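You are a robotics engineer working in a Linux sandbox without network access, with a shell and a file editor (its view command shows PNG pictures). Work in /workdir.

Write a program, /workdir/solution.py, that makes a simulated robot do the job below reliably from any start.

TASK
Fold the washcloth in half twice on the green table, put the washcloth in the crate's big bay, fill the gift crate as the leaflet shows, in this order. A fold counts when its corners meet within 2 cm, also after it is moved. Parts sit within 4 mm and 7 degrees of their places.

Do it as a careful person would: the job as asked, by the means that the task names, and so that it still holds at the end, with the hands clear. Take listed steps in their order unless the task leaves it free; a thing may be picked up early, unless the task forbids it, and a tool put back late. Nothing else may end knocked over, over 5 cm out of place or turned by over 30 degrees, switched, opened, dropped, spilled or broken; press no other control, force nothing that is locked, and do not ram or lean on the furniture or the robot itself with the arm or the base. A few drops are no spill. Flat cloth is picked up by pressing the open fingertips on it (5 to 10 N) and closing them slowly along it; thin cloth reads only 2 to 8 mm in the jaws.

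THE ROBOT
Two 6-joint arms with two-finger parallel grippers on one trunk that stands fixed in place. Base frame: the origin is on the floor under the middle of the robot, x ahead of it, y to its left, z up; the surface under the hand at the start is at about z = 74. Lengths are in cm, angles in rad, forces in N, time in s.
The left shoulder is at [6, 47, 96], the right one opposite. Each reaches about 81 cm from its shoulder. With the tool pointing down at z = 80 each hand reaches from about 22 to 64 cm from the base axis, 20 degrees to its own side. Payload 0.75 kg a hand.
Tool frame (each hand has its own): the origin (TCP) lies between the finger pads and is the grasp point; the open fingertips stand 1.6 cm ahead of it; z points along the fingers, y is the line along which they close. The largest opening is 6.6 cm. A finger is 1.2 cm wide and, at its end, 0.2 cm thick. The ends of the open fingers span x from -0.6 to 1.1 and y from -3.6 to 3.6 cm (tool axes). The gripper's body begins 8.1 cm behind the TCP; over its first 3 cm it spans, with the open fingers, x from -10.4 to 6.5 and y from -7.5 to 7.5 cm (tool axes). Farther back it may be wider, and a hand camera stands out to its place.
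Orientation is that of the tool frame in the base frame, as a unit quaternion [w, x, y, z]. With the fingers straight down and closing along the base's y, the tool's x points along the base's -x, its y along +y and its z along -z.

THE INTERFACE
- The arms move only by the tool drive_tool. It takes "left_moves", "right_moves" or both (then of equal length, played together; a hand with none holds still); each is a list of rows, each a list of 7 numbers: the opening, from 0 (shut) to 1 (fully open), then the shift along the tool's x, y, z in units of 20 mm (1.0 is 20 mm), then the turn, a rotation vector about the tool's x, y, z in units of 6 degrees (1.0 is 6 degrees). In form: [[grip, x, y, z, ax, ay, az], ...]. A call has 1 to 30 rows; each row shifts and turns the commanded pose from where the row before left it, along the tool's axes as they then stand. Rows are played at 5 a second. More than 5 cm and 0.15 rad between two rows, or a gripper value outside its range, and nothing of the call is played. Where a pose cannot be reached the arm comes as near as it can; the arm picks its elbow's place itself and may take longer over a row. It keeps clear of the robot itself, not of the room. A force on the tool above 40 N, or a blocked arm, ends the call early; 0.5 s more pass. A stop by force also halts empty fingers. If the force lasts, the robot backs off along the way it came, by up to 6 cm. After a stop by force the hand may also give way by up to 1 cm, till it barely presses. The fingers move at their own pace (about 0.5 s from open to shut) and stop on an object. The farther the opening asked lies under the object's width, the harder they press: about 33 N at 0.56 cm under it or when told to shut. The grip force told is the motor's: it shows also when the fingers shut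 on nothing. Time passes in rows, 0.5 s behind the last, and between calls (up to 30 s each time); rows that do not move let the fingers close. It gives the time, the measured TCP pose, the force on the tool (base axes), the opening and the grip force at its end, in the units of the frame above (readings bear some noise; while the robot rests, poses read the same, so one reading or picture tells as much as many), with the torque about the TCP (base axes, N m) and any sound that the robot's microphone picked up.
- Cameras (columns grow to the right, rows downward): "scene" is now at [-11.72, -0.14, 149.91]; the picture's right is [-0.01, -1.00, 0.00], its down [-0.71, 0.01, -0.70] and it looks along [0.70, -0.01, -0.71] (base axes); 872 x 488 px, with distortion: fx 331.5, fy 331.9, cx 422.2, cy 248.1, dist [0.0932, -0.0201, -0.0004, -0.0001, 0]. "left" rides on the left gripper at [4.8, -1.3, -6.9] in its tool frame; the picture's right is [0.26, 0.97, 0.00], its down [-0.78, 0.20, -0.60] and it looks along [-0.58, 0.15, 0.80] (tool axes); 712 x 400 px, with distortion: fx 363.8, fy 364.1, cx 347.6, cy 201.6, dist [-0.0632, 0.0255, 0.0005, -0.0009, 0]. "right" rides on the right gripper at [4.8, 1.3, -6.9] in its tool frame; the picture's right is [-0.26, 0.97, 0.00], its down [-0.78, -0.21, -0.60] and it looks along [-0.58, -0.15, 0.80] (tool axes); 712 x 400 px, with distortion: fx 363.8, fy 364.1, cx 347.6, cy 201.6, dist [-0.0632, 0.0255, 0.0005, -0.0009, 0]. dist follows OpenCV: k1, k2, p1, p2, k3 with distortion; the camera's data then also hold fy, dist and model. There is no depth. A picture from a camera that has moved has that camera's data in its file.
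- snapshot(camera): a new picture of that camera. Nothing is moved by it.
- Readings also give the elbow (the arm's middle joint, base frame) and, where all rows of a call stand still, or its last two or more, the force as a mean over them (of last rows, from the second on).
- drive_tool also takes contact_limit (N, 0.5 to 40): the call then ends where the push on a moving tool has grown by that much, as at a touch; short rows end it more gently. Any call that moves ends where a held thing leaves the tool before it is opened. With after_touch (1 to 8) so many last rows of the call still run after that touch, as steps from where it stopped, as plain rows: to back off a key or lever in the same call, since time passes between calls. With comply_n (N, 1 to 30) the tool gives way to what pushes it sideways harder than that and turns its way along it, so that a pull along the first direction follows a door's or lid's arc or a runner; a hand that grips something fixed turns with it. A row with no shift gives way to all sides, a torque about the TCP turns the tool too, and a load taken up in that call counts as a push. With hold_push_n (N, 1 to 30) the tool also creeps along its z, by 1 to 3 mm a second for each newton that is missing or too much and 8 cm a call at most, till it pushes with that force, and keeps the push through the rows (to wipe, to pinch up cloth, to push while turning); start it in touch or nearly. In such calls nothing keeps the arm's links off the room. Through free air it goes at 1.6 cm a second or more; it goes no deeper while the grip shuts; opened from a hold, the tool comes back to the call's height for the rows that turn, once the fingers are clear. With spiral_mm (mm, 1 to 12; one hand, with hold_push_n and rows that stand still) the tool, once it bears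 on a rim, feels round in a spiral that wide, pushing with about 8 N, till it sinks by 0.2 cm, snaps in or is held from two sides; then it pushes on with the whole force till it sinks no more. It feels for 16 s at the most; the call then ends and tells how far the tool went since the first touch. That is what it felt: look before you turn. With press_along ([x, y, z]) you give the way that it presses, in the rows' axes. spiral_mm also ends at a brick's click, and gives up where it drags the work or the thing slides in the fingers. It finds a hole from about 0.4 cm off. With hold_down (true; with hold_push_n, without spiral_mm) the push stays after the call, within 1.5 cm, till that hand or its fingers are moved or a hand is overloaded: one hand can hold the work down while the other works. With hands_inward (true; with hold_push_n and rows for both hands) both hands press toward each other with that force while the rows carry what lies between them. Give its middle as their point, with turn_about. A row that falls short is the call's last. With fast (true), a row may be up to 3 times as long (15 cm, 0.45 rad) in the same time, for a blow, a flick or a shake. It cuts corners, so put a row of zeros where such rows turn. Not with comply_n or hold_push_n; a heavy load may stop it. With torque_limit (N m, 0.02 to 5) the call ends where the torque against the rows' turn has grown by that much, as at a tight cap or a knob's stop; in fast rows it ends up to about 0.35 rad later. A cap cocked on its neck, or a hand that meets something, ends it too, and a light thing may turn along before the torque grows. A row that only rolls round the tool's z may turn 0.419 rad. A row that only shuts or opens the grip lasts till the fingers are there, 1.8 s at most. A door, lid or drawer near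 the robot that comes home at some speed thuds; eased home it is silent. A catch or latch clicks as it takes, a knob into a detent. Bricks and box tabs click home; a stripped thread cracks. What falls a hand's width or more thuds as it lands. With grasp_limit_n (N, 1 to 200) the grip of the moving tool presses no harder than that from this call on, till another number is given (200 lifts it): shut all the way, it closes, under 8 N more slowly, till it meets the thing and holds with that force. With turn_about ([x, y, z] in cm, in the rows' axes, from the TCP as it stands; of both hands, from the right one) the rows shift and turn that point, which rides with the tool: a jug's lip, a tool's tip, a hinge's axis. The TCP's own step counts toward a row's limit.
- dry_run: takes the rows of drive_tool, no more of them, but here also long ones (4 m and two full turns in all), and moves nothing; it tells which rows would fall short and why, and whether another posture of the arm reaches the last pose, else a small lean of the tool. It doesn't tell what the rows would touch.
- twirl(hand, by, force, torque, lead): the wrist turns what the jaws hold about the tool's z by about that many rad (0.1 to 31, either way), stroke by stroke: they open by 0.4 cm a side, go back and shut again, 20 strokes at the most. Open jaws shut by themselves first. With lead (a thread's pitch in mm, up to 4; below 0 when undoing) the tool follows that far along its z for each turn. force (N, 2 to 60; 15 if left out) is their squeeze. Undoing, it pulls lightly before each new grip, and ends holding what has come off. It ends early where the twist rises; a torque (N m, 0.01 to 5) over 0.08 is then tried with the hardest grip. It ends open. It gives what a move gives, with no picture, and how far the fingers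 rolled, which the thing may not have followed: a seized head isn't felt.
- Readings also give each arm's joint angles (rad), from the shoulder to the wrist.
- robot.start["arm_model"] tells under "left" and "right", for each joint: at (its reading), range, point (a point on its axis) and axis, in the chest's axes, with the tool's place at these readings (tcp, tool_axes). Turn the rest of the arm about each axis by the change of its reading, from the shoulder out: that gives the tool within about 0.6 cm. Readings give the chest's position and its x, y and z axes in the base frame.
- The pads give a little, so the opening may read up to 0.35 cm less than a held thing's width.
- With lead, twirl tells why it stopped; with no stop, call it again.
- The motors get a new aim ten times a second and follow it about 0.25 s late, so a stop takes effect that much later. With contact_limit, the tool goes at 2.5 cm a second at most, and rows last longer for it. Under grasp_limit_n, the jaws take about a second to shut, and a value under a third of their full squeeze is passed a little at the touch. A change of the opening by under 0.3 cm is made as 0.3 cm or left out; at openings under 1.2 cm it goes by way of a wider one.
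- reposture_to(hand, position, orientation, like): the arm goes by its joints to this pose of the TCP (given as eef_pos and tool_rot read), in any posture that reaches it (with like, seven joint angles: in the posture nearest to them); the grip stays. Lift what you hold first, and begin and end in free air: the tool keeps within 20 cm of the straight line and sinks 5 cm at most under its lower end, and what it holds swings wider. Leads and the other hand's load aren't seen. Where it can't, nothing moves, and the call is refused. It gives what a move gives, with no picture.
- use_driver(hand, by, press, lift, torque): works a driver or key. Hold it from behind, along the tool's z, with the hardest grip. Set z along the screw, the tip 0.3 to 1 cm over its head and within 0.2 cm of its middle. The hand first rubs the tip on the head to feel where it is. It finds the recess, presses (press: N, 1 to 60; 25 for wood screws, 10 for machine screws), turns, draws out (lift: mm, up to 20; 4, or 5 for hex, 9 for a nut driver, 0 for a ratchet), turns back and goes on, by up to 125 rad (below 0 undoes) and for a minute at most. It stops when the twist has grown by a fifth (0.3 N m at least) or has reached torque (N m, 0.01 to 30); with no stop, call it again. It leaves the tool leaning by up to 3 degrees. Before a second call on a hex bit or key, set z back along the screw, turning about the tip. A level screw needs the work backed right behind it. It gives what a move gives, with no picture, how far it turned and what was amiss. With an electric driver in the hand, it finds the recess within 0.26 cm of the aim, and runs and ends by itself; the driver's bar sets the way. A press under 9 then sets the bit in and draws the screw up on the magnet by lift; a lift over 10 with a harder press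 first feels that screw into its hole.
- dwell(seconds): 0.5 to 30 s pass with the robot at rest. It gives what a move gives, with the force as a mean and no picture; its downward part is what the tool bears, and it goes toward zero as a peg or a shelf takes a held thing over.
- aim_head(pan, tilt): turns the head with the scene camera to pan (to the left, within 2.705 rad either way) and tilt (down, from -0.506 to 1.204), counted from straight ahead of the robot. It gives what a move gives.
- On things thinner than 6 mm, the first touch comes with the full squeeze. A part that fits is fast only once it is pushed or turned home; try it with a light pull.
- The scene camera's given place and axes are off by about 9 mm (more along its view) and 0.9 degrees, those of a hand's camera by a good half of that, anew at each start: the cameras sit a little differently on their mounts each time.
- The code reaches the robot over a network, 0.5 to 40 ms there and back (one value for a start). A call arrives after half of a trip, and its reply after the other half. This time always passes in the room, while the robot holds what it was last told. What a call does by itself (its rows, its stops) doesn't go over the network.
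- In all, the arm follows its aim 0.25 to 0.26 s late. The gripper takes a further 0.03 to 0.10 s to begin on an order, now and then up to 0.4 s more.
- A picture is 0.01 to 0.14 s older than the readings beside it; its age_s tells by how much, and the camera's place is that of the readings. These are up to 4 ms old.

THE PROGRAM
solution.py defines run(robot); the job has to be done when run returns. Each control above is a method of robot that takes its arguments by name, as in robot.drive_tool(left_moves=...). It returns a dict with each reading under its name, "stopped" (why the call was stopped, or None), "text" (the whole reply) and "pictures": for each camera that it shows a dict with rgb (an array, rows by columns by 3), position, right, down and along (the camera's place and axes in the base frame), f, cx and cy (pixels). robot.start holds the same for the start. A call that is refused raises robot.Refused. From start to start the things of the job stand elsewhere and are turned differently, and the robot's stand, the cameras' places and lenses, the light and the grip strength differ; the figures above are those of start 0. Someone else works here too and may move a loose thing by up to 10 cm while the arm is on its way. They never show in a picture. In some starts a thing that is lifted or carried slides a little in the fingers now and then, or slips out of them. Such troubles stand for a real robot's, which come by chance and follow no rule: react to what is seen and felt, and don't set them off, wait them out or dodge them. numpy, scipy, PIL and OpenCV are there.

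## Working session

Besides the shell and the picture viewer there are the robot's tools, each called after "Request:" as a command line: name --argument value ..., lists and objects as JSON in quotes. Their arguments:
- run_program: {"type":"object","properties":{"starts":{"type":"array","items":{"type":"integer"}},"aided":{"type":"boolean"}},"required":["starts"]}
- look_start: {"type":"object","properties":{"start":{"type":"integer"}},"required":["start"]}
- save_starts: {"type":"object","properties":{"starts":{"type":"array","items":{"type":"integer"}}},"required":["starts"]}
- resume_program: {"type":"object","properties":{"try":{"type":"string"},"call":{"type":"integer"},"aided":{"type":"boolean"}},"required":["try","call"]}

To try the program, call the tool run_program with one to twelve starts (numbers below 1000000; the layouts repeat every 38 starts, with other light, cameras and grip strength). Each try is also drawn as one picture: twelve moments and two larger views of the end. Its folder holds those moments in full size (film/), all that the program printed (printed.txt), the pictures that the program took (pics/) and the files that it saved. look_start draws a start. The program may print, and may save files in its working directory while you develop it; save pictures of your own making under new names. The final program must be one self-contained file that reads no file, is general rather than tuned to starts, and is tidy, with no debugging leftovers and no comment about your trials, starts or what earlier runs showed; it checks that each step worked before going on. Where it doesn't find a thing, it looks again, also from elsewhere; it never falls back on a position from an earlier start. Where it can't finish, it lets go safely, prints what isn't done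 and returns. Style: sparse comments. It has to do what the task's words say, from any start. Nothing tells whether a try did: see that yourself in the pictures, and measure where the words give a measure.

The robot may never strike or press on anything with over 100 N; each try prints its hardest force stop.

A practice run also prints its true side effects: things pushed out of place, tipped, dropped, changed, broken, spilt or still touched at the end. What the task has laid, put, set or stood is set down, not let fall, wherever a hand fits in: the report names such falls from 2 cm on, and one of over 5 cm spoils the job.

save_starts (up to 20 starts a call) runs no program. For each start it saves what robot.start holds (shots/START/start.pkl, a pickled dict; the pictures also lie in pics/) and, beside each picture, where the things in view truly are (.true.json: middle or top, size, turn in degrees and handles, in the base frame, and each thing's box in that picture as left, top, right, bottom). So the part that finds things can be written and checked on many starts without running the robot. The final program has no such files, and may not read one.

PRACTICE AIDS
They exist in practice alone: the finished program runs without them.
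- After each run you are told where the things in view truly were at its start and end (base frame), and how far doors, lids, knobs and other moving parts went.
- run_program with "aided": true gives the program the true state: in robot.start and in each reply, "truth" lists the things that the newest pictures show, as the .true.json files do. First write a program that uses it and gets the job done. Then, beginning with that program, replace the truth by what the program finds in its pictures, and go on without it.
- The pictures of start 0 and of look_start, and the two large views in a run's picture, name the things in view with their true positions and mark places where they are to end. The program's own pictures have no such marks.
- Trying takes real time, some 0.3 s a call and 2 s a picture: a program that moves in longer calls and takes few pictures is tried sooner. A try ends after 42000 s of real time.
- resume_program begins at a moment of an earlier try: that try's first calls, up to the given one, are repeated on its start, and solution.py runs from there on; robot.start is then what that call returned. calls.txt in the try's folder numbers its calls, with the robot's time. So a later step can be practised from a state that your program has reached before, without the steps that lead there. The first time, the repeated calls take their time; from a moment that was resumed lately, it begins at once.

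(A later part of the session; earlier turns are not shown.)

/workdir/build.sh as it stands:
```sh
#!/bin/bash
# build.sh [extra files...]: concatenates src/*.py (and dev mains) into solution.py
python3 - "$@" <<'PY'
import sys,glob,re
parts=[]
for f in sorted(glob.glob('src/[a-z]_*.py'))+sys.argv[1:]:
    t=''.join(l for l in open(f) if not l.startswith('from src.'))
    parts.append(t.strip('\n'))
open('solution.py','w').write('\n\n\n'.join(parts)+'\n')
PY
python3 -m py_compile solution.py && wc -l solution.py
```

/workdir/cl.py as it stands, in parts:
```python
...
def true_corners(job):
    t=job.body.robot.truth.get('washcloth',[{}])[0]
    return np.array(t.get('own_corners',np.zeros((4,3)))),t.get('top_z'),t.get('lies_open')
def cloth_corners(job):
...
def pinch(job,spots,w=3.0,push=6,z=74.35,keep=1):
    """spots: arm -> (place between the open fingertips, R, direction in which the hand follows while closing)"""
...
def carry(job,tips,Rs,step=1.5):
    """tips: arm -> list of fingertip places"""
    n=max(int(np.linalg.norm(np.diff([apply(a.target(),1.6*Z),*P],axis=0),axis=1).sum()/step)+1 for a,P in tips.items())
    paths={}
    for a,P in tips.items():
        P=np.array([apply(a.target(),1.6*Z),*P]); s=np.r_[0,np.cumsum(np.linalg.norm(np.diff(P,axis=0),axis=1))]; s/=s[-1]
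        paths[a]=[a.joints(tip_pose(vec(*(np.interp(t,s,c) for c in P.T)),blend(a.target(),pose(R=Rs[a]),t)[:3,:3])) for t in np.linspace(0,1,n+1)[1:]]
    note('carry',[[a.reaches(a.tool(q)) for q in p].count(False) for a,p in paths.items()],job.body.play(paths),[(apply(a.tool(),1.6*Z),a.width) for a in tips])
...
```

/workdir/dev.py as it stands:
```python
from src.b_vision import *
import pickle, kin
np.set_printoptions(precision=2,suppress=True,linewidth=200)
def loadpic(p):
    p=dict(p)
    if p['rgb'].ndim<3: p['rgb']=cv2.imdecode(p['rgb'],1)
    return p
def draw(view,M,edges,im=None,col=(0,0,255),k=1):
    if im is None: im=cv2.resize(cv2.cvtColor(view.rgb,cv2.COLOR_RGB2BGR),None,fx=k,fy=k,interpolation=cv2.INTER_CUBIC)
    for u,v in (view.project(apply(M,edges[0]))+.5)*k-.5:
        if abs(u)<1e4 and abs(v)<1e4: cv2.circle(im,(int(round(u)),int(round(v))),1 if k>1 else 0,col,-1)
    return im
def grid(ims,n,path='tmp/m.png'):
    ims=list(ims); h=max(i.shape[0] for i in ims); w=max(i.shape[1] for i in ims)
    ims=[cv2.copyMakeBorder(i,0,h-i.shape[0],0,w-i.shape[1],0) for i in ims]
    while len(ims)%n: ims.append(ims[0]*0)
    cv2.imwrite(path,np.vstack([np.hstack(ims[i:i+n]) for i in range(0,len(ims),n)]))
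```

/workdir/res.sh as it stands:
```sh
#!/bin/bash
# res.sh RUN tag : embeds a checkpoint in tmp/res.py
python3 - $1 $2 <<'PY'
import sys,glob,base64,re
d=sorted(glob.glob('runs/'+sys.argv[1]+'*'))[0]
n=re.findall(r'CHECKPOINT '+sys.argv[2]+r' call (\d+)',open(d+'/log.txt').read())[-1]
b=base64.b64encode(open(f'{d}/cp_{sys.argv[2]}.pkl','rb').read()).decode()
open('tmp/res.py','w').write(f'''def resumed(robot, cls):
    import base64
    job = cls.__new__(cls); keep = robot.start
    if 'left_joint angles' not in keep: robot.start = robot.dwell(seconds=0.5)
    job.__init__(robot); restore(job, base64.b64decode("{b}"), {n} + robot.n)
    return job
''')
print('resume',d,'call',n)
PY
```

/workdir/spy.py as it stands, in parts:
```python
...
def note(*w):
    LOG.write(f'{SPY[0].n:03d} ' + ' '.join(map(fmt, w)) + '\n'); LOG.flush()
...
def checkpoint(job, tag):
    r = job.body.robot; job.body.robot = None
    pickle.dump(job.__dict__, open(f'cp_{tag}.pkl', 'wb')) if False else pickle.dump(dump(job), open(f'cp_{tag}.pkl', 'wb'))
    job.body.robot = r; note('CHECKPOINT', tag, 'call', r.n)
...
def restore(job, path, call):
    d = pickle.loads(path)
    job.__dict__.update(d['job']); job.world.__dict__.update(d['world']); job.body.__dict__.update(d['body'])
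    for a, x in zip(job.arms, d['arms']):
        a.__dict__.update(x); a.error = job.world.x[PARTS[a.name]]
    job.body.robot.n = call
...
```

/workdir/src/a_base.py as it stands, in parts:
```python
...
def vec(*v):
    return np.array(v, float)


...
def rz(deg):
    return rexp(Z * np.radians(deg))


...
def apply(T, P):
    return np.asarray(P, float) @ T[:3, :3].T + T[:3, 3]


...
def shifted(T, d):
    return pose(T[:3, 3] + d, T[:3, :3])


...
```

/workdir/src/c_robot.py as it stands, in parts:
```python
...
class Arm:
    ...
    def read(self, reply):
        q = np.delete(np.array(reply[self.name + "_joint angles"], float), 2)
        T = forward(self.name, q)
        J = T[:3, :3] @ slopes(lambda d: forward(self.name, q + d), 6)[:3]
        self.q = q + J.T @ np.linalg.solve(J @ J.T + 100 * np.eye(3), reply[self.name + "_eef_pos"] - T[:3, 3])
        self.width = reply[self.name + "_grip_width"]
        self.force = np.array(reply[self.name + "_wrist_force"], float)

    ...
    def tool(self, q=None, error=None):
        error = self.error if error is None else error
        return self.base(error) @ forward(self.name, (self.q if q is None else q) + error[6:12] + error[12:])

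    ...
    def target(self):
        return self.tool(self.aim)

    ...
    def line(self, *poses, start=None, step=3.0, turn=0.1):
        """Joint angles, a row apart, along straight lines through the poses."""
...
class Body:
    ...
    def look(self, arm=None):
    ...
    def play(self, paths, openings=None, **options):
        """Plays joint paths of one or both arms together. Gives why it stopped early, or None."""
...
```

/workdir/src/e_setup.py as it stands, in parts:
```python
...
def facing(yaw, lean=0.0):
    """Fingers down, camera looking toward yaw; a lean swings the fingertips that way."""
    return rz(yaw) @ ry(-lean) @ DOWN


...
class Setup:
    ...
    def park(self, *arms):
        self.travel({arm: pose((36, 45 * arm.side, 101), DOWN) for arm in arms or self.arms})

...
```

```bash
cd /workdir && cat src/d_world.py src/e_setup.py | cut -c1-200; cat cl.py m4.py m5.py | cut -c1-220
```

```text
from src.c_robot import *


# Where things are

CRATE = Shape([(-10.2, 10.2, -17.1, 17.1, 0, 0.6, "wood"), (-9.6, 9.6, -3.7, -3.1, 0.6, 5.2, "wood"),
               (-10.2, -9.6, -17.1, 17.1, 0, 5.2, "wood"), (9.6, 10.2, -17.1, 17.1, 0, 5.2, "wood"),
               (-9.6, 9.6, -17.1, -16.5, 0, 5.2, "wood"), (-9.6, 9.6, 16.5, 17.1, 0, 5.2, "wood")])
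RACK_BASE = (-10.4, 10.4, -5.6, 5.6, 0, 1.4, "rack")
RACK = Shape([RACK_BASE, (-9.5, 9.5, 4.35, 4.65, 0.4, 4.6, "purple"), (-9.5, 3.1, -0.15, 0.15, 0.4, 4.6, "purple"),
              (-9.5, 3.1, -4.65, -4.35, 0.4, 4.6, "purple"), (4.7, 9.7, -2.3, -2.1, 0.4, 6.0, "card")])
JARS = {paint: Shape(tubes=[(2.5, 0, 7.1, paint), (1.25, 7.1, 9.8, paint)]) for paint in ("orange", "blue")}
JARS |= {paint: Shape(tubes=[(2.6, 0, top, paint)])
         for paint, top in (("pink", 7.4), ("green", 7.4), ("white", 6.4), ("black", 6.4))}
LEAFLET = Shape([(0, 1, -21, 21, 0, 28.2, "card")], step=5)
PLAY = np.radians((0.06, 0.1, 0.1, 0.3, 0.3, 0.3))
PARTS = {"scene": slice(0, 6), "crate": slice(6, 9), "rack": slice(9, 12), "left": slice(12, 30), "right": slice(30, 48)}


def on_plane(view, camera, uv, z):
    d = view.rays(uv) @ camera[:3, :3].T
    return camera[:3, 3] + d * ((z - camera[2, 3]) / np.minimum(d[..., 2:], -0.05))


def blobs(mask, least=30):
    """Outlines of a mask's patches, the largest first."""
    found = cv2.findContours(mask.astype(np.uint8), cv2.RETR_EXTERNAL, cv2.CHAIN_APPROX_NONE)[0]
    return [c[:, 0].astype(float) for c in sorted(found, key=cv2.contourArea, reverse=True) if cv2.contourArea(c) > least]


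def rectangle(P):
    """Middle, length, width and the long side's angle of the smallest rectangle round points."""
    middle, (a, b), angle = cv2.minAreaRect(P[:, :2].astype(np.float32))
    return vec(*middle), max(a, b), min(a, b), np.radians(angle + 90 * (b > a))


def locate_jar(view, camera, paint, spots):
    """The spot on which a jar's colour best fills its outline without spilling over, and the score."""
    tubes = JARS[paint].tubes
    spots = spots[view.shows(camera, spots + Z * (tubes[-1][2] - 0.3), paint) > 0.5]
    if not len(spots):
        return None, 0.0
    ahead = unit((spots - camera[:3, 3]) * (1, 1, 0))
    frames = np.stack([ahead, np.cross(Z, ahead), np.broadcast_to(Z, ahead.shape)], 1)
    turn = np.linspace(0, 2 * np.pi, 8, endpoint=False)
    inside = [(0.75 * r * np.cos(a), 0.75 * r * np.sin(a), z) for r, _, top, _ in tubes for a in turn
              for z in (top - 0.1, top - 1.2)]
    r, _, top, _ = tubes[-1]
    outside = [((r + 0.9) * np.cos(a), (r + 0.9) * np.sin(a), top + 0.2) for a in np.linspace(-1, 1, 5)]
    outside += [(0, s * (tubes[0][0] + 0.8), tubes[0][2] - d) for s in (-1, 1) for d in (0, 1, 2)]
    foot = [(0, s * 1.6, z) for s in (-1, 0, 1) for z in (0.8, 2, 3.2)]
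    def share(P, *paints):
        return view.shows(camera, spots[:, None] + np.array(P) @ frames, *paints).mean(1)

    score = share(inside, paint) - share(outside, paint) - 0.5 * share(foot, "table") + 0.2 * share(outside, "table")
    return spots[score.argmax()], score.max()


def table_spots(x0, x1, y0, y1, step):
    return np.stack(np.meshgrid(np.arange(x0, x1, step), np.arange(y0, y1, step), [TABLE]), -1).reshape(-1, 3)


class World:
    """A Kalman filter over the crate, the rack and the errors of the scene camera and both arms."""

    def __init__(self, body):
        self.body = body
        arm = np.r_[0.4, 0.4, 0.4, np.radians((0.45, 0.45, 0.45, 0.8, 1, 1, 1.5, 1.5, 2.5)), PLAY]
        self.x = np.zeros(48)
        self.cov = np.diag(np.r_[0.6, 0.6, 1.0, [0.01] * 3, np.zeros(6), arm, arm] ** 2)
        for arm in body.arms:
            arm.error = self.x[PARTS[arm.name]]
        self.shapes = {"crate": CRATE, "rack": RACK}
        self.found, self.jars, self.leaflet = set(), {}, None

    def solids(self, *without):
        """Everything known to stand on the table, as shapes and their poses."""
        things = {name: (self.shapes[name], self.place(name)) for name in self.found}
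        things |= {paint: (JARS[paint], pose(p)) for paint, p in self.jars.items()}
        if self.leaflet is not None:
            things["leaflet"] = LEAFLET, self.leaflet
        return [thing for name, thing in things.items() if name not in without]

    def clearance(self, P, radius=0.0, without=(), floor=True):
        """How near points come to things; up to 3 cm is told."""
        radius = np.broadcast_to(radius, len(P))
        least = min(3.0, (P[:, 2] - radius).min() - TABLE) if floor else 3.0
        for shape, T in self.solids(*without):
            Q = apply(inv(T), P)
            near = np.linalg.norm(Q - shape.middle, axis=1) - radius < shape.radius + least
            if near.any():
                least = min(least, (shape.distance(Q[near]) - radius[near]).min())
        return least

    def place(self, name, x=None):
        x, y, yaw = (self.x if x is None else x)[PARTS[name]]
        return pose((x, y, TABLE), rexp(Z * yaw))

    def camera(self, view, x=None):
        x = self.x if x is None else x
        if view.arm:
            return view.arm.tool(error=x[PARTS[view.arm.name]]) @ view.arm.mount
        return view.told @ twist(x[PARTS["scene"]])

    def reset(self, name, value, doubt):
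        part = PARTS[name]
        self.x[part] = value
        self.cov[part], self.cov[:, part] = 0, 0
        self.cov[part, part] = np.diag(vec(*doubt) ** 2)

    def age(self):
        """The play in a joint is forgotten as the joint moves."""
        for arm in self.body.arms:
            i = np.arange(48)[PARTS[arm.name]][12:]
            keep = np.exp(-arm.travel / 0.12 - arm.travel.max() / 1.0)
            self.x[i] *= keep
            self.cov[i] *= keep[:, None]
            self.cov[:, i] *= keep
            self.cov[i, i] += (1 - keep ** 2) * PLAY ** 2
            arm.travel = np.zeros(6)

    def relation(self, view, name):
        """A thing's pose in the camera as a function of the state, its slopes, and the doubt about it."""
        def seen(x):
            return inv(self.camera(view, x)) @ self.place(name, x)

        H = slopes(lambda d: seen(self.x + d), 48)
        J = slopes(lambda d: twist(d) @ seen(self.x), 6)
        noise = J @ np.diag(vec(0.03, 0.03, 0.06, 0.001, 0.001, 0.001) ** 2) @ J.T
        return seen, H, H @ self.cov @ H.T + noise

    def match(self, view, name, others=()):
        self.age()
        seen, _, cov = self.relation(view, name)
        shape, T, expected = self.shapes[name], self.place(name), seen(self.x)
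        return match_shape(view, shape, T, expected, cov, others)

    def observe(self, view, name, others=(), least=0.5):
        """Takes in what a picture shows of the crate or the rack. Tells whether it was where expected."""
        M, info, share = self.match(view, name, others)
        self.body.note("observe", name, view.arm and view.arm.name, share, untwist(inv(self.relation(view, name)[0](self.x)) @ M))
        if share < least:
            return False
        start = self.x.copy()
        for _ in range(3):
            seen, H, cov = self.relation(view, name)
            gain = self.cov @ H.T @ np.linalg.inv(cov)
            self.x[:] = start + gain @ (untwist(inv(seen(self.x)) @ M) + H @ (self.x - start))
        self.cov -= gain @ (cov - np.linalg.inv(info + np.linalg.inv(cov))) @ gain.T
        self.cov = (self.cov + self.cov.T) / 2
        return True

    def find(self, view, name, others=()):
        """Finds the crate or the rack anywhere in a picture."""
        paints, height, size, turn = {"crate": (("wood",), 3.0, (35, 24), np.pi / 2),
                                      "rack": (("wood", "purple"), 1.5, (22, 14), 0)}[name]
        mask = cv2.morphologyEx(view.mask(*paints).astype(np.uint8), cv2.MORPH_CLOSE, np.ones((3, 3)))
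        mask = cv2.morphologyEx(mask, cv2.MORPH_OPEN, np.ones((5, 5)))
        before, tries = (self.x.copy(), self.cov.copy()), []
        for outline in blobs(mask, 300)[:4]:
            middle, length, width, yaw = rectangle(on_plane(view, self.camera(view), outline, TABLE + height))
            for half in (0, np.pi) if np.abs(vec(length, width) / size - 1).max() < 0.35 else ():
                value = (*middle, (yaw + turn + half + np.pi) % (2 * np.pi) - np.pi)
                self.reset(name, value, (1.5, 1.5, 0.08))
                tries.append((self.match(view, name, others)[2], value))
        if tries:
            self.reset(name, max(tries)[1], (1.5, 1.5, 0.08))
            if self.observe(view, name, others):
                self.found.add(name)
                return True
        self.x[:], self.cov = before
        return False

    def find_leaflet(self, view):
        """The leaflet is a tent whose white front rises from the table."""
        camera, best = self.camera(view), 0.6
        across = np.linspace(-20, 20, 9)
        probes = (([(0.25, y, 0.7) for y in across], "white", 0.2), ([(-0.9, y, 0) for y in across], "table", 0.25),
                  ([(0.36 * z, y, z) for y in across for z in (4, 10, 20)], "white", 0.35),
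                  ([(0.36 * z, y, z) for y in (-21.8, 21.8) for z in (2, 5)], "table", 0.2))
        spots = table_spots(45, 95, -35, 40, 0.7)
        spots = spots[view.shows(camera, spots + 2 * Z + 0.7 * X, "table") < 0.5]
        for yaw in range(-30, 31, 2) if len(spots) else ():
            score = sum(weight * view.shows(camera, spots[:, None] + np.array(P) @ rz(yaw).T, paint).mean(1)
                        for P, paint, weight in probes)
            if score.max() > best:
                best, self.leaflet = score.max(), pose(spots[score.argmax()], rz(yaw) @ ry(20))

    def find_jar(self, view, paint, near=None, within=12.0):
        """Looks for a jar on the green table, or round a place, and takes note of where it stands."""
        camera = self.camera(view)
        spots = table_spots(24, 100, -72, 30, 0.5) if near is None else \
            table_spots(near[0] - within, near[0] + within, near[1] - within, near[1] + within, 0.4)
        for shape, T in self.solids(*JARS):
            spots = spots[shape.distance(apply(inv(T), spots + 0.3 * Z)) > 1.5]
        if self.leaflet is not None:
            Q = apply(inv(self.leaflet), spots)
            spots = spots[(Q[:, 0] < 0) | (np.abs(Q[:, 1]) > 22)]
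        spot, score = locate_jar(view, camera, paint, spots)
        self.body.note("jar", paint, spot, score)
        if score < 0.6:
            return False
        T, cov = pose(spot), np.diag(vec(0.5, 0.5, 0.1, 1e-3, 1e-3, 1e-3) ** 2)
        M, _, share = match_shape(view, JARS[paint], T, inv(camera) @ T, cov, self.solids(paint))
        self.body.note("fit", (camera @ M)[:3, 3], share)
        self.jars[paint] = vec(*(camera @ M)[:2, 3], TABLE) if share > 0.4 else spot
        return True
from src.d_world import *


# Getting ready

def facing(yaw, lean=0.0):
    """Fingers down, camera looking toward yaw; a lean swings the fingertips that way."""
    return rz(yaw) @ ry(-lean) @ DOWN


def bearing(arm, p):
    d = vec(*p[:2]) - shoulder(arm.name)[:2]
    return np.degrees(np.arctan2(d[1], d[0]))


def vantage(arm, target, R, distance, spot=(0, -0.3)):
    """The tool's pose from which the hand's camera shows a target at a spot of its picture."""
    return pose(target - distance * R @ arm.mount[:3, :3] @ unit(vec(*spot, 1)) - R @ arm.mount[:3, 3], R)


class Setup:
    def __init__(self, robot):
        self.body = Body(robot)
        self.world = World(self.body)
        self.left, self.right = self.arms = self.body.arms

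    def room(self, arm, q, width=None, without=(), floor=True):
        return self.world.clearance(*arm.hull(q, width), without, floor)

    def apart(self, q_left, q_right):
        (P, r), (Q, s) = self.left.hull(q_left), self.right.hull(q_right)
        thin = cKDTree(P[r == 0]).query(Q)[0] - s
        thick = np.linalg.norm(P[r > 0][:, None] - Q, axis=2) - r[r > 0][:, None] - s
        return min(thin.min(), thick.min())

    def raised(self, arm, T, height):
        """Joint angles for a pose higher up, and nearer or more upright where it has to be."""
        back = unit((shoulder(arm.name) - T[:3, 3]) * (1, 1, 0))
        up = shifted(T, Z * max(0, height - T[2, 3]))
        upright = pose(up[:3, 3], rexp(np.cross(T[:3, 2], -Z)) @ T[:3, :3])
        poses = (shifted(blend(up, upright, t), back * d) for d in range(0, 20, 2) for t in (0, 0.3, 0.6, 1))
        return arm.joints(next((U for U in poses if arm.reaches(U)), T))

    def route(self, arm, goal, without=()):
        """The lowest of a few ways to a goal that keeps clear of things."""
        here, end = arm.target(), arm.joints(goal)
        ends = [(T[:3, 3], self.room(arm, q, None, without)) for T, q in ((here, arm.aim), (goal, end))]
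        ways = []
        for height in (0, 84, 89, 94, 100, 107):
            stops = [arm.aim] + [self.raised(arm, T, height) for T in (here, goal) if T[2, 3] < height - 1] + [end]
            spare = min(self.room(arm, q, None, without) - min(
                [2.0] + [room - 0.2 + 0.15 * np.linalg.norm(arm.tool(q)[:3, 3] - p) for p, room in ends])
                for a, b in zip(stops, stops[1:]) for q in arm.swing(b, a, step=2.0))
            ways.append((spare, [q for a, b in zip(stops, stops[1:]) for q in arm.swing(b, a, step=4.0, turn=0.135)]))
            if spare >= 0:
                break
        spare, path = max(ways, key=lambda way: way[0])
        if spare < -1.0:
            raise Trouble(f"the {arm.name} arm has no free way")
        return path

    def travel(self, goals, without=()):
        for arm in goals:
            if arm.lost:
                self.body.anchor(arm)
        paths = {arm: self.route(arm, goal, without) for arm, goal in goals.items()}
        stopped = self.body.play(paths)
        if stopped:
            raise Trouble(f"an arm was stopped on its way ({stopped})")

    def park(self, *arms):
        self.travel({arm: pose((36, 45 * arm.side, 101), DOWN) for arm in arms or self.arms})

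    def inspect(self, name, views):
        """Lets hands look at the crate or the rack: views gives each a target and a heading."""
        goals = {}
        for arm, (target, yaw) in views.items():
            poses = (vantage(arm, target, facing(yaw, lean), 30) for lean in range(0, 40, 5))
            goals[arm] = next((T for T in poses if arm.reaches(T)), None)
        goals = {arm: T for arm, T in goals.items() if T is not None}
        if goals:
            self.travel(goals)
        return [self.world.observe(self.body.look(arm), name[arm]) for arm in goals]

    def prepare(self):
        body, world = self.body, self.world
        self.park()
        body.call("aim_head", pan=-0.1, tilt=0.85)
        for arm in self.arms:
            for yaw in (25, -25, None):
                if arm.fit_mount(body.look(arm)):
                    break
                if yaw is None:
                    raise Trouble(f"the {arm.name} camera does not show the fingers")
                self.travel({arm: pose((40, 35 * arm.side, 96), facing(yaw, -15))})
        view = body.look()
        for name in ("crate", "rack"):
            if not world.find(view, name):
                raise Trouble(f"the {name} was not found")
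        world.find_leaflet(view)
        for paint in JARS:
            world.find_jar(view, paint)
        crate, rack = (apply(world.place(name), 3 * Z) for name in ("crate", "rack"))
        for yaw in (0, 80, -80):
            self.inspect({self.left: "rack", self.right: "crate"}, {self.left: (rack, -yaw), self.right: (crate, yaw)})
        self.park(self.right)
        self.inspect({self.left: "crate"}, {self.left: (crate + 10 * Y, -70)})
        self.park(self.left)
def cloth_points(job, arm=None, z=74.3):
    v=job.body.look(arm); m=v.mask('cloth').astype(np.uint8)
    m=cv2.morphologyEx(m,cv2.MORPH_OPEN,np.ones((3,3)))
    warm=v.img[...,0]+v.img[...,1]-2*v.img[...,2]
    level=(np.median(warm[m>0])+np.median(warm[v.mask('table')]))/2
    warm=np.where(cv2.morphologyEx(m,cv2.MORPH_CLOSE,np.ones((7,7)))>0,np.maximum(warm,level+20),np.where(cv2.dilate(m,np.ones((5,5)))>0,warm,0))
    B=blobs(cv2.resize(warm.astype(np.float32),None,fx=3,fy=3)>level,2000)
    uv=(np.vstack(B if arm else B[:1])-1)/3
    v.free=cv2.erode(v.free.astype(np.uint8),np.ones((7,7)))>0
    return on_plane(v,job.world.camera(v),uv[v.sees(uv)],z)[:,:2]
def sharpen(P,c,u,span=6):
    lines=[]
    for s in (45,-45):
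        d=rz(s)[:2,:2]@u; n=vec(-d[1],d[0]); a,b=(P-c)@d,(P-c)@n
        k=vec(0,0)
        for tol in (1.5,0.6,0.25):
            m=(a>1.0)&(a<span)&(np.abs(b-np.polyval(k,a))<np.minimum(tol,.8*a))
            if m.sum()<15 or np.ptp(a[m])<1.5: return None
            k=np.polyfit(a[m],b[m],1)
        lines.append((n-k[0]*d,k[1]))
    return c+np.linalg.solve([l[0] for l in lines],[l[1] for l in lines])
def true_corners(job):
    t=job.body.robot.truth.get('washcloth',[{}])[0]
    return np.array(t.get('own_corners',np.zeros((4,3)))),t.get('top_z'),t.get('lies_open')
def cloth_corners(job):
    P=cloth_points(job)
    mid,a,b,yaw=rectangle(P); yaw=(yaw+np.pi/4)%(np.pi/2)-np.pi/4
    R=rexp(Z*yaw)[:2,:2]; C=[]
    for d in ((-1,1),(-1,-1),(1,-1),(1,1)):
        c=P[np.argmax(P@R@d)]; s=sharpen(P,c,-unit(R@d)); C.append(c if s is None else s)
    C=np.array(C); T,top,op=true_corners(job)
    note('outline',C,'true',T,top,op)
    return C,np.degrees(yaw)
def tip_pose(p,R): return pose(p-1.6*R[:,2],R)
def heading(u): return np.degrees(np.arctan2(u[1],u[0]))
def pinch(job,spots,w=3.0,push=6,z=74.35,keep=1):
    """spots: arm -> (place between the open fingertips, R, direction in which the hand follows while closing)"""
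    b=job.body
    G={a:tip_pose(vec(*p,z),R) for a,(p,R,u) in spots.items()}
    for a in G: a.opening=w
    note('room',[job.room(a,a.joints(G[a]),floor=False) for a in G])
    up={a:shifted(T,1.6*Z) for a,T in G.items()}
    job.travel(up); b.settle(up,0.2)
    b.play({a:a.line(shifted(G[a],-.1*Z),step=.6) for a in G}); note('down',[(a.tool()[:3,3]-G[a][:3,3],a.force) for a in G])
    b.play({a:[a.aim]*4 for a in G},hold_push_n=push); note('push',[(a.tool()[:3,3]-G[a][:3,3],a.force) for a in G])
    shift={a:vec(*spots[a][2],0) for a in G}
    b.play({a:[a.joints(shifted(G[a],shift[a]*min(1,t)-.1*Z)) for t in np.arange(1,12)/10] for a in G},{a:np.linspace(w,0,11)[1:] for a in G},hold_push_n=push)
    G={a:shifted(G[a],shift[a]) for a in G}; note('shut',[(a.tool()[:3,3]-G[a][:3,3],a.force,a.width) for a in G])
    G={a:a.tool() for a in G}
    b.play({a:a.line(shifted(G[a],2.5*Z),step=1) for a in G}); note('up',[(a.tool()[:3,3]-G[a][:3,3],a.force,a.width) for a in G])
    for a in G: b.anchor(a)
    return G
def carry(job,tips,Rs,step=1.5):
    """tips: arm -> list of fingertip places"""
    n=max(int(np.linalg.norm(np.diff([apply(a.target(),1.6*Z),*P],axis=0),axis=1).sum()/step)+1 for a,P in tips.items())
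    paths={}
    for a,P in tips.items():
        P=np.array([apply(a.target(),1.6*Z),*P]); s=np.r_[0,np.cumsum(np.linalg.norm(np.diff(P,axis=0),axis=1))]; s/=s[-1]
        paths[a]=[a.joints(tip_pose(vec(*(np.interp(t,s,c) for c in P.T)),blend(a.target(),pose(R=Rs[a]),t)[:3,:3])) for t in np.linspace(0,1,n+1)[1:]]
    note('carry',[[a.reaches(a.tool(q)) for q in p].count(False) for a,p in paths.items()],job.body.play(paths),[(apply(a.tool(),1.6*Z),a.width) for a in tips])
def gaps(job):
    T=true_corners(job)[0]
    note('GAPS 0-3',T[3]-T[0],'1-2',T[2]-T[1],'max',max(np.linalg.norm(a-b) for a in T for b in T))
@guarded
def run(robot):
    job=Setup(robot); job.prepare(); b=job.body; w=job.world; L,R=job.arms
    note('leaflet',w.leaflet[:3,3])
    checkpoint(job,'ready')
    C,yaw=cloth_corners(job); Q=rz(yaw)[:2,:2]; o=3.0; inset=.7; side=1.8
    Rs={L:facing(yaw-90,6),R:facing(yaw+90,6)}
    G=pinch(job,{L:(C[0]+Q@(inset+o/2,-side),Rs[L],Q@(o/2-.2,0)),R:(C[1]+Q@(inset+o/2,side),Rs[R],Q@(o/2-.2,0))},o)
    b.look(L); b.look(R); note('apart',job.apart(L.q,R.q))
    job.C=C; checkpoint(job,'pinched')
    P={a:apply(G[a],1.6*Z) for a in G}; half=np.linalg.norm(P[L]-P[R])/2; y=(P[L][1]+P[R][1])/2
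    far=44.5
    Rs={L:facing(-90,6),R:facing(90,6)}
    def at(x,h): return {a:[vec(x,y+a.side*half,74.3+h)] for a in G}
    carry(job,at(far-17.5,12),Rs); b.look(); note(true_corners(job)); b.look(L); b.look(R)
    carry(job,at(far-12,9.5),Rs)
    carry(job,at(far-7,5),Rs); b.look(); note(true_corners(job)); b.look(L); b.look(R)
    T=true_corners(job)[0]
    carry(job,{L:[vec(T[3,0]-3.3,T[3,1]-side,75.1)],R:[vec(T[2,0]-3.3,T[2,1]+side,75.1)]},Rs); b.look(L); b.look(R); note(true_corners(job))
    b.play({a:[a.aim]*6 for a in G},{a:np.linspace(0,4.0,6) for a in G}); b.look(L); b.look(R); note(true_corners(job))
    b.play({a:a.line(shifted(a.target(),6*Z),step=1.5) for a in G}); b.look(L); b.look(R)
    job.park(); cloth_corners(job); gaps(job)
    checkpoint(job,'fold1')
@guarded
def run(robot):
    job=resumed(robot,Setup); b=job.body; w=job.world; L,R=job.arms
    C,yaw=cloth_corners(job); Q=rz(yaw)[:2,:2]; inset=.8; side=1.8
    for o,push,lean in ((6.4,6,0),(5,6,0),(4,6,0),(4,10,0),(3,10,0),(3,4,0),(5,6,6)):
        note('TRY',o,push,lean)
        Rs={L:facing(yaw-90,lean),R:facing(yaw+90,lean)}
        G=pinch(job,{L:(C[0]+Q@(inset+o/2,-side),Rs[L],Q@(o/2-.2,0)),R:(C[1]+Q@(inset+o/2,side),Rs[R],Q@(o/2-.2,0))},o,push)
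        b.look(L); note(true_corners(job)[0][:2])
        b.play({a:a.line(shifted(G[a],.6*Z),step=2)+[a.joints(shifted(G[a],.6*Z))]*2+a.line(shifted(G[a],6*Z),start=a.joints(shifted(G[a],.6*Z))) for a in G},{a:[0,0,6.4] for a in G})
        for i,a in enumerate(G):
            c=sharpen(cloth_points(job,a),C[i],Q@unit(vec(1,-a.side))); note(c,true_corners(job)[0][i])
            C[i]=true_corners(job)[0][i][:2]
```

```bash
cd /workdir && python3 - <<'E'
s=open('spy.py').read()
s=s.replace("    d = pickle.loads(path)\n","    d = pickle.loads(path); d['body'].pop('robot', None)\n")
open('spy.py','w').write(s)
s=open('res.sh').read()
s=s.replace("""f'''def resumed(robot, cls):""","""f'''BLOB = "{b}"
def resumed(robot, cls):""").replace('base64.b64decode("{b}")','base64.b64decode(BLOB)')
open('res.sh','w').write(s)
E
./res.sh 013 ready; ./build.sh spy.py tmp/res.py cl.py m5.py
```

```text
resume runs/013_start5 call 20
1112 solution.py
```

Request:
resume_program --try "runs/013_start5" --call 20 --aided true

```text
start 5: the program ran to its end; ended at 120 s after 97 calls; force stops 0; side effects: none; picture: runs/015_start5/film.png
truly, at the start (base frame, cm): washcloth middle [46.5, 0.1, 74.4], its own corners [[31.6, 14.8, 74.3], [31.6, -14.6, 74.3], [60.8, -14.4, 74.4], [61.4, 14.6, 74.3]], 99% lying open; green table top [65.5, -8.0, 74.0], turned -90.0 degrees; crate's big bay top [38.3, -28.3, 74.6], turned -90.0 degrees; long divider middle [40.1, 31.7, 76.5], turned -64.0 degrees; short divider middle [34.6, 32.6, 76.5], turned -64.0 degrees; short divider middle [30.6, 30.7, 76.5], turned -64.0 degrees; gift card middle [37.2, 22.3, 77.2], turned -64.0 degrees; bath oil bottle middle [67.8, -32.3, 78.9], turned -82.0 degrees; bath foam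 bottle middle [69.7, -42.9, 78.9], turned 36.0 degrees; bath salt jar middle [53.9, -19.5, 77.7], turned -65.0 degrees; body scrub jar middle [54.1, -43.2, 77.7], turned 61.0 degrees; body butter jar middle [64.9, -18.2, 77.2], turned -180.0 degrees; clay mask jar middle [53.9, -28.8, 77.2], turned -22.0 degrees; divider rack middle [36.0, 29.8, 74.7], turned -64.0 degrees; gift crate middle [38.0, -35.0, 76.6], turned -90.0 degrees
truly, at the end (base frame, cm): washcloth middle [46.3, 0.1, 74.4], its own corners [[33.8, 14.7, 74.3], [33.8, -14.0, 74.3], [60.3, -14.7, 74.4], [60.6, 15.0, 74.3]], 93% lying open; green table top [65.5, -8.0, 74.0], turned -90.0 degrees; crate's big bay top [38.3, -28.3, 74.6], turned -90.0 degrees; long divider middle [40.1, 31.7, 76.5], turned -64.0 degrees; short divider middle [34.6, 32.6, 76.5], turned -64.0 degrees; short divider middle [30.6, 30.7, 76.5], turned -64.0 degrees; gift card middle [37.2, 22.3, 77.2], turned -64.0 degrees; bath oil bottle middle [67.8, -32.3, 78.9], turned -82.0 degrees; bath foam bottle middle [69.7, -42.9, 78.9], turned 36.0 degrees; bath salt jar middle [53.9, -19.5, 77.7], turned -65.0 degrees; body scrub jar middle [54.1, -43.2, 77.7], turned 61.0 degrees; body butter jar middle [64.9, -18.2, 77.2], turned -180.0 degrees; clay mask jar middle [53.9, -28.8, 77.2], turned -22.0 degrees; divider rack middle [36.0, 29.8, 74.7], turned -64.0 degrees; gift crate middle [38.0, -35.0, 76.6], turned -90.0 degrees; gift leaflet middle [81.0, 2.7, 87.3], turned -92.0 degrees
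```

```bash
cd /workdir; grep -v room runs/015_start5/log.txt | cut -c1-230; tail -1 runs/015_start5/times.txt; head -1 runs/015_start5/times.txt; ls runs/015_start5/pics | head -60 | tr '\n' ' '
```

```text
021 outline [[ 31.63  14.75] [ 31.65 -14.81] [ 61.1  -14.5 ] [ 61.63  14.43]] true [[ 31.6  14.8  74.3] [ 31.6 -14.6  74.3] [ 60.8 -14.4  74.4] [ 61.4  14.6  74.3]] 75.60 0.99
021 TRY 6.40 6 0
026 down (([ 0.06 -0.03  0.06] [-0.6 -0.8  3.1]) ([0.06 0.03 0.21] [0.5 1.1 1.1]))
027 push (([ 0.05 -0.02 -0.05] [-1.5  1.6  7.8]) ([ 0.2   0.14 -0.17] [-2.5 -3.3 13.1]))
028 shut (([-0.27 -0.52 -0.03] [-4.2  3.7  7.2] 0.66) ([-0.14  0.46 -0.1 ] [-3.5 -1.6  4.8] 0.47))
029 up (([-0.28  0.38  1.65] [ 1.1 -0.7 -2.8] 0.62) ([0.09 0.05 1.89] [ 2.2  2.7 -1.9] 0.47))
032 [[ 37.5  14.6  74.5] [ 37.8 -14.1  74.8]]
034 [31.91 14.59] [32.  14.7 74.3]
035 [ 32.36 -13.88] [ 32.3 -14.5  74.3]
035 TRY 5 6 0
040 down (([-0.08  0.01  0.01] [-0.4  0.5  5. ]) ([-0.14 -0.02 -0.1 ] [-1.4 -1.9  4.7]))
041 push (([-0.04 -0.02 -0.04] [-1.5  2.4  8.5]) ([-0.13 -0.01 -0.14] [-3.1 -3.6  8.4]))
042 shut (([-0.26 -0.5  -0.04] [-4.9  3.1  7.3] 0.66) ([-0.21  0.52 -0.13] [-4.6 -3.7  7.2] 0.86))
043 up (([-0.03  0.11  1.76] [ 0.4 -1.4 -3.7] 0.66) ([0.06 0.08 1.91] [ 2.2  1.9 -2.8] 0.82))
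046 [[ 36.7  14.2  74.8] [ 37.  -13.8  74.7]]
048 [31.89 14.49] [31.9 14.6 74.3]
049 [ 32.74 -13.47] [ 32.7 -14.4  74.3]
049 TRY 4 6 0
052 down (([-0.07  0.03  0.02] [-0.8  1.4  4.7]) ([-0.04 -0.06 -0.06] [-1.2 -1.3  5. ]))
053 push (([-0.03 -0.05 -0.06] [-0.3  0.9  7.4]) ([-0.02 -0.04 -0.13] [-2.8 -2.6  8.2]))
054 shut (([-0.26 -0.39 -0.03] [-3.7  3.1  7.2] 0.43) ([-0.13  0.55 -0.12] [-3.5 -2.8  6.2] 0.90))
055 up (([-0.05  0.08  2.04] [ 1.  -1.5 -2.5] 0.43) ([-0.02 -0.05  1.71] [ 0.1 -0.4 -3.9] 0.86))
058 [[ 35.4  14.1  75.2] [ 36.4 -13.7  74.6]]
060 [31.79 13.94] [31.9 14.3 74.3]
061 [ 33.22 -13.74] [ 33.1 -14.5  74.3]
061 TRY 4 10 0
066 down (([-0.04  0.07  0.  ] [-2.5  3.1  5.3]) ([ 0.2   0.13 -0.04] [-1.1  0.5  4. ]))
067 push (([ 0.05 -0.07 -0.07] [-2.8  4.  12.1]) ([ 0.28  0.18 -0.17] [-3.3 -3.4 13.1]))
068 shut (([-0.18 -0.83 -0.08] [-3.5  1.5 10.9] 0.43) ([-0.06  0.69 -0.15] [-5.6 -3.6 10.9] 0.82))
069 up (([-0.01 -0.01  1.4 ] [ 0.1 -0.1 -3.6] 0.43) ([0.14 0.13 1.47] [ 0.3  1.6 -1.8] 0.47))
070 REFUSED reposture_to it found no way there; nothing moved
071 REFUSED reposture_to it found no way there; nothing moved
072 [[ 35.6  13.3  74.3] [ 37.  -13.6  74.3]]
074 [33.15 14.17] [32.9 14.4 74.3]
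075 [ 32.74 -14.21] [ 32.7 -14.5  74.5]
075 TRY 3 10 0
081 down (([ 0.05 -0.08  0.28] [ 0.6 -0.2  1.6]) ([-0.09 -0.02  0.19] [-0.7 -2.   0.8]))
082 push (([ 0.17 -0.24 -0.1 ] [-3.7  4.2 17.3]) ([ 0.06  0.18 -0.19] [-3.9 -4.7 15.9]))
083 shut (([-0.14 -0.8  -0.04] [-4.9  3.2 10.8] 0.39) ([-0.08  0.79 -0.15] [-4.7 -3.2 11.4] 0.82))
084 up (([ 0.09 -0.12  1.8 ] [ 0.9 -2.1 -3.1] 0.35) ([0.04 0.06 1.6 ] [ 1.   1.5 -2.9] 0.78))
085 REFUSED reposture_to it found no way there; nothing moved
086 REFUSED reposture_to it found no way there; nothing moved
087 [[ 36.1  13.4  75.6] [ 35.9 -13.   74.4]]
089 [32.94 13.7 ] [33.1 13.9 74.3]
090 None [ 32.7 -14.6  74.4]
090 TRY 3 4 0
096 down (([ 0.16 -0.11  0.1 ] [0.8 1.4 3.2]) ([ 0.1  -0.06  0.08] [-0.1 -0.7  2.1]))
097 push (([ 0.17 -0.12 -0.01] [-0.7  1.5  7.4]) ([ 0.17 -0.02 -0.11] [-1.9 -2.4  8.2]))
098 shut (([-0.05 -0.39  0.01] [-3.5  2.9  6.4] 0.43) ([-0.01  0.38 -0.05] [-4.  -4.   7.1] 0.43))
099 up (([ 0.08 -0.13  2.31] [ 3.2 -3.1 -2.6] 0.43) ([ 0.14 -0.08  2.16] [ 2.3  2.8 -1.8] 0.43))
102 [[ 36.2  13.6  75.3] [ 35.4 -14.4  75. ]]
104 [33.65 14.44] [33.5 14.7 74.3]
105 [ 31.55 -14.27] [ 31.5 -14.5  74.6]
105 TRY 5 6 6
108 down (([-0.07 -0.02  0.05] [-0.5  0.9  5. ]) ([-0.13  0.04 -0.02] [-0.8 -0.6  5.1]))
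109 push (([-0.04 -0.05  0.  ] [-0.2  1.4  9.3]) ([-0.09  0.09 -0.07] [-1.1 -2.6  8.7]))
110 shut (([-0.32 -0.65  0.06] [-0.5 -0.3  5.9] 0.43) ([-0.39  0.54 -0.06] [-4.1 -2.8  5.3] 0.35))
111 up (([-0.16 -0.02  1.95] [ 1.2 -1.4 -2.6] 0.43) ([-0.14  0.13  2.03] [ 1.9  2.  -3.7] 0.35))
114 [[ 38.   13.8  74.8] [ 35.6 -13.9  75. ]]
116 [33.83 14.58] [33.8 14.7 74.3]
117 None [ 33.8 -14.   74.3]
117 snapshot 0.0 1.2 9172
21 snapshot 0.0 1.3 8395
027_scene.json 027_scene.png 040_left.json 040_left.png 042_left.json 042_left.png 043_right.json 043_right.png 056_left.json 056_left.png 058_left.json 058_left.png 059_right.json 059_right.png 070_left.json 070_left.png 072_left.json 072_left.png 073_right.json 073_right.png 086_left.json 086_left.png 088_left.json 088_left.png 089_right.json 089_right.png 103_left.json 103_left.png 105_left.json 105_left.png 106_right.json 106_right.png 120_left.json 120_left.png 122_left.json 122_left.png 123_right.json 123_right.png 134_left.json 134_left.png 136_left.json 136_left.png 137_right.json 137_right.png 
```

```bash
cd /workdir && cat pics.py | head -20; python3 pics.py 015 3 0.6 040_left 056_left 070_left 086_left 103_left 120_left 134_left 136_left 137_right
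```

```text
import sys,glob,cv2
from dev import grid
# pics.py run cols scale names...
run=sorted(glob.glob('runs/'+sys.argv[1]+'*'))[0]; n=int(sys.argv[2]); k=float(sys.argv[3])
fs=[]
for a in sys.argv[4:] or ['']:
    crop=None
    if ':' in a: a,c=a.split(':'); crop=list(map(int,c.split(',')))
    for f in sorted(glob.glob(f'{run}/{a}.png' if '/' in a else f'{run}/pics/*{a}*.png')): fs.append((f,crop))
ims=[]
for f,c in fs:
    im=cv2.imread(f)
    if c: im=im[c[1]:c[3],c[0]:c[2]]
    im=cv2.resize(im,None,fx=k,fy=k,interpolation=cv2.INTER_AREA if k<1 else cv2.INTER_CUBIC)
    cv2.putText(im,f.split('/')[-1][:-4],(3,14),0,.45,(0,0,255),1); ims.append(im)
grid(ims,n); print(len(ims))
9
```

View /workdir/tmp/m.png

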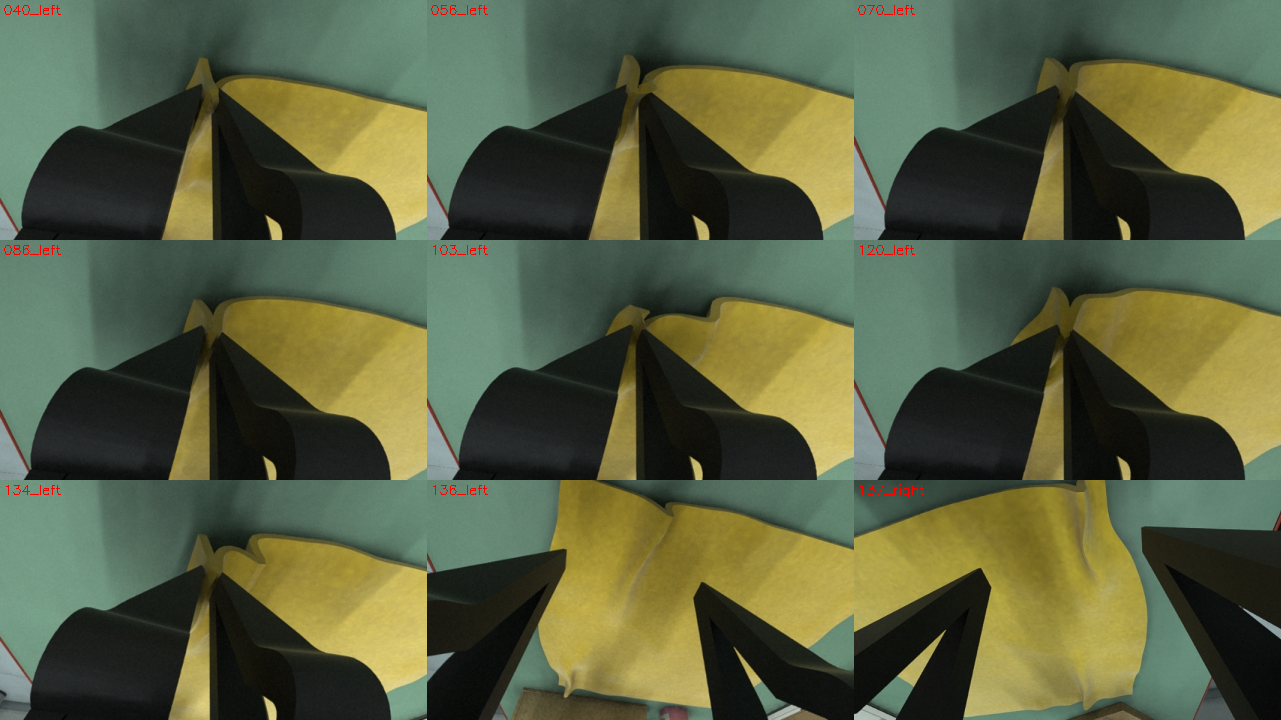

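```bash
cd /workdir
cat > m6.py <<'E'
def tips(a): return apply(a.tool(),1.6*Z)
def tc(job,tag):
    job.body.look(); T,top,op=true_corners(job); note(tag,T,top,op,'max gap',max(np.linalg.norm(a-b) for a in T for b in T))
@guarded
def run(robot):
    job=resumed(robot,Setup); b=job.body; w=job.world; L,R=job.arms
    C,yaw=cloth_corners(job); Q=rz(yaw)[:2,:2]; o=4.0; side=3.0
    Rs={L:facing(yaw-90,5),R:facing(yaw+90,5)}
    G=pinch(job,{L:((C[0]+C[3])/2+Q@(0,-side),Rs[L],(0,0)),R:((C[1]+C[2])/2+Q@(0,side),Rs[R],(0,0))},o)
    tc(job,'pinched'); b.look(L)
    P={a:tips(a) for a in G}; half=np.linalg.norm(P[L]-P[R])/2; y=(P[L][1]+P[R][1])/2
    Rs={L:facing(-90,5),R:facing(90,5)}
    def at(*xh): return {a:[vec(x,y+a.side*half,74.3+h) for x,h in xh] for a in G}
    carry(job,at((P[L][0],14.5)),Rs,2.0); tc(job,'hang'); b.look(L)
    carry(job,at((48,13),(47,11.3),(43.5,11)),Rs); tc(job,'touch'); b.look(L)
    carry(job,at((32,0.9)),Rs); tc(job,'laid'); b.look(L)
    b.play({a:[a.aim]*3+a.line(shifted(a.target(),7*Z),step=1.5) for a in G},{a:[1,2] for a in G}); b.look(L)
    job.park(); tc(job,'fold1')
    checkpoint(job,'fold1')
    T=true_corners(job)[0]
    if max(np.linalg.norm(T[0]-T[3]),np.linalg.norm(T[1]-T[2]))>2.5: return
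    m=T.mean(0)[:2]-(7,0); Rs={R:facing(0,0)}
    G=pinch(job,{R:(m,Rs[R],(0,0))},5.0,7,z=74.6)
    tc(job,'pinched'); b.look(R)
    def at(*yh): return {R:[vec(m[0],m[1]+y,74.3+h) for y,h in yh]}
    carry(job,at((0,14.5)),Rs,2.0); tc(job,'hang'); b.look(R)
    carry(job,at((6,13),(5,11),(1.5,10.7)),Rs); tc(job,'touch'); b.look(R)
    carry(job,at((-9.5,1.2)),Rs); tc(job,'laid'); b.look(R)
    b.play({a:[a.aim]*3+a.line(shifted(a.target(),7*Z),step=1.5) for a in G},{a:[2,3] for a in G}); b.look(R)
    job.park(R); tc(job,'fold2')
    checkpoint(job,'fold2')
E
./build.sh spy.py tmp/res.py cl.py m6.py
```

```text
1130 solution.py
```

Request:
resume_program --try "runs/013_start5" --call 20 --aided true

```text
start 5: the program ran to its end; ended at 58 s after 27 calls; force stops 0; side effects: none; picture: runs/016_start5/film.png
truly, at the start (base frame, cm): washcloth middle [46.5, 0.1, 74.4], its own corners [[31.6, 14.8, 74.3], [31.6, -14.6, 74.3], [60.8, -14.4, 74.4], [61.4, 14.6, 74.3]], 99% lying open; green table top [65.5, -8.0, 74.0], turned -90.0 degrees; crate's big bay top [38.3, -28.3, 74.6], turned -90.0 degrees; long divider middle [40.1, 31.7, 76.5], turned -64.0 degrees; short divider middle [34.6, 32.6, 76.5], turned -64.0 degrees; short divider middle [30.6, 30.7, 76.5], turned -64.0 degrees; gift card middle [37.2, 22.3, 77.2], turned -64.0 degrees; bath oil bottle middle [67.8, -32.3, 78.9], turned -82.0 degrees; bath foam bottle middle [69.7, -42.9, 78.9], turned 36.0 degrees; bath salt jar middle [53.9, -19.5, 77.7], turned -65.0 degrees; body scrub jar middle [54.1, -43.2, 77.7], turned 61.0 degrees; body butter jar middle [64.9, -18.2, 77.2], turned -180.0 degrees; clay mask jar middle [53.9, -28.8, 77.2], turned -22.0 degrees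; divider rack middle [36.0, 29.8, 74.7], turned -64.0 degrees; gift crate middle [38.0, -35.0, 76.6], turned -90.0 degrees
truly, at the end (base frame, cm): washcloth middle [38.0, 0.2, 74.8], its own corners [[41.3, 14.9, 74.3], [41.0, -14.5, 74.3], [44.3, -14.8, 74.4], [45.2, 14.9, 74.3]], 48% lying open; green table top [65.5, -8.0, 74.0], turned -90.0 degrees; crate's big bay top [38.3, -28.3, 74.6], turned -90.0 degrees; long divider middle [40.1, 31.7, 76.5], turned -64.0 degrees; short divider middle [34.6, 32.6, 76.5], turned -64.0 degrees; short divider middle [30.6, 30.7, 76.5], turned -64.0 degrees; gift card middle [37.2, 22.3, 77.2], turned -64.0 degrees; bath oil bottle middle [67.8, -32.3, 78.9], turned -82.0 degrees; bath foam bottle middle [69.7, -42.9, 78.9], turned 36.0 degrees; bath salt jar middle [53.9, -19.5, 77.7], turned -65.0 degrees; body scrub jar middle [54.1, -43.2, 77.7], turned 61.0 degrees; body butter jar middle [64.9, -18.2, 77.2], turned -180.0 degrees; clay mask jar middle [53.9, -28.8, 77.2], turned -22.0 degrees; gift crate middle [38.0, -35.0, 76.6], turned -90.0 degrees; divider rack middle [36.0, 29.8, 74.7], turned -64.0 degrees
```

```bash
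cd /workdir; grep -v room runs/016_start5/log.txt | cut -c1-230; python3 pics.py 016 3 1.3 scene:260,130,590,330; cp tmp/m.png tmp/m1.png;  python3 pics.py 016 3 0.6 left
```

```text
021 outline [[ 31.63  14.75] [ 31.65 -14.81] [ 61.1  -14.5 ] [ 61.63  14.43]] true [[ 31.6  14.8  74.3] [ 31.6 -14.6  74.3] [ 60.8 -14.4  74.4] [ 61.4  14.6  74.3]] 75.60 0.99
027 down (([ 0.02 -0.09  0.11] [ 1.  -0.3  3.2]) ([-0.21 -0.07  0.  ] [-3.3 -3.6  3.9]))
028 push (([ 0.06 -0.11 -0.01] [-3.4  3.9  9.2]) ([-0.05  0.07 -0.08] [-2.  -1.7  7.4]))
029 shut (([ 0.21 -0.16  0.01] [-0.5 -0.2  8. ] 0.43) ([ 0.23  0.28 -0.07] [-2.7 -1.9  6.8] 0.39))
030 up (([0.   0.02 1.93] [ 0.6 -0.9 -2.8] 0.43) ([-0.13  0.11  1.88] [ 0.8  0.4 -3.1] 0.39))
033 pinched [[ 33.8  15.1  74.3] [ 33.7 -14.7  74.3] [ 59.3 -14.7  74.4] [ 59.8  14.9  74.3]] 77.60 0.90 max gap 39.46
035 carry (0 0) None (([46.72 11.53 88.58] 0.43) ([ 46.74 -11.29  88.53] 0.39))
036 hang [[ 45.   14.9  75.1] [ 45.5 -14.4  75.2] [ 46.2 -14.   75.3] [ 45.9  14.5  75. ]] 89.90 0.14 max gap 29.30
038 carry (0 0) None (([43.51 11.39 85.22] 0.43) ([ 43.6  -11.18  85.32] 0.39))
039 touch [[ 46.4  15.   74.3] [ 46.6 -14.8  74.3] [ 47.8 -14.4  74.3] [ 48.   14.9  74.3]] 86.60 0.27 max gap 29.80
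041 carry (0 0) None (([32.01 11.3  75.4 ] 0.43) ([ 32.08 -11.13  75.41] 0.39))
042 laid [[ 41.1  14.9  74.3] [ 41.  -14.4  74.3] [ 44.2 -14.7  74.4] [ 44.9  15.   74.3]] 76.80 0.47 max gap 29.76
047 fold1 [[ 41.3  14.9  74.3] [ 41.  -14.5  74.3] [ 44.3 -14.8  74.4] [ 45.2  14.9  74.3]] 77.90 0.48 max gap 29.85
047 CHECKPOINT fold1 call 47
6
5
```

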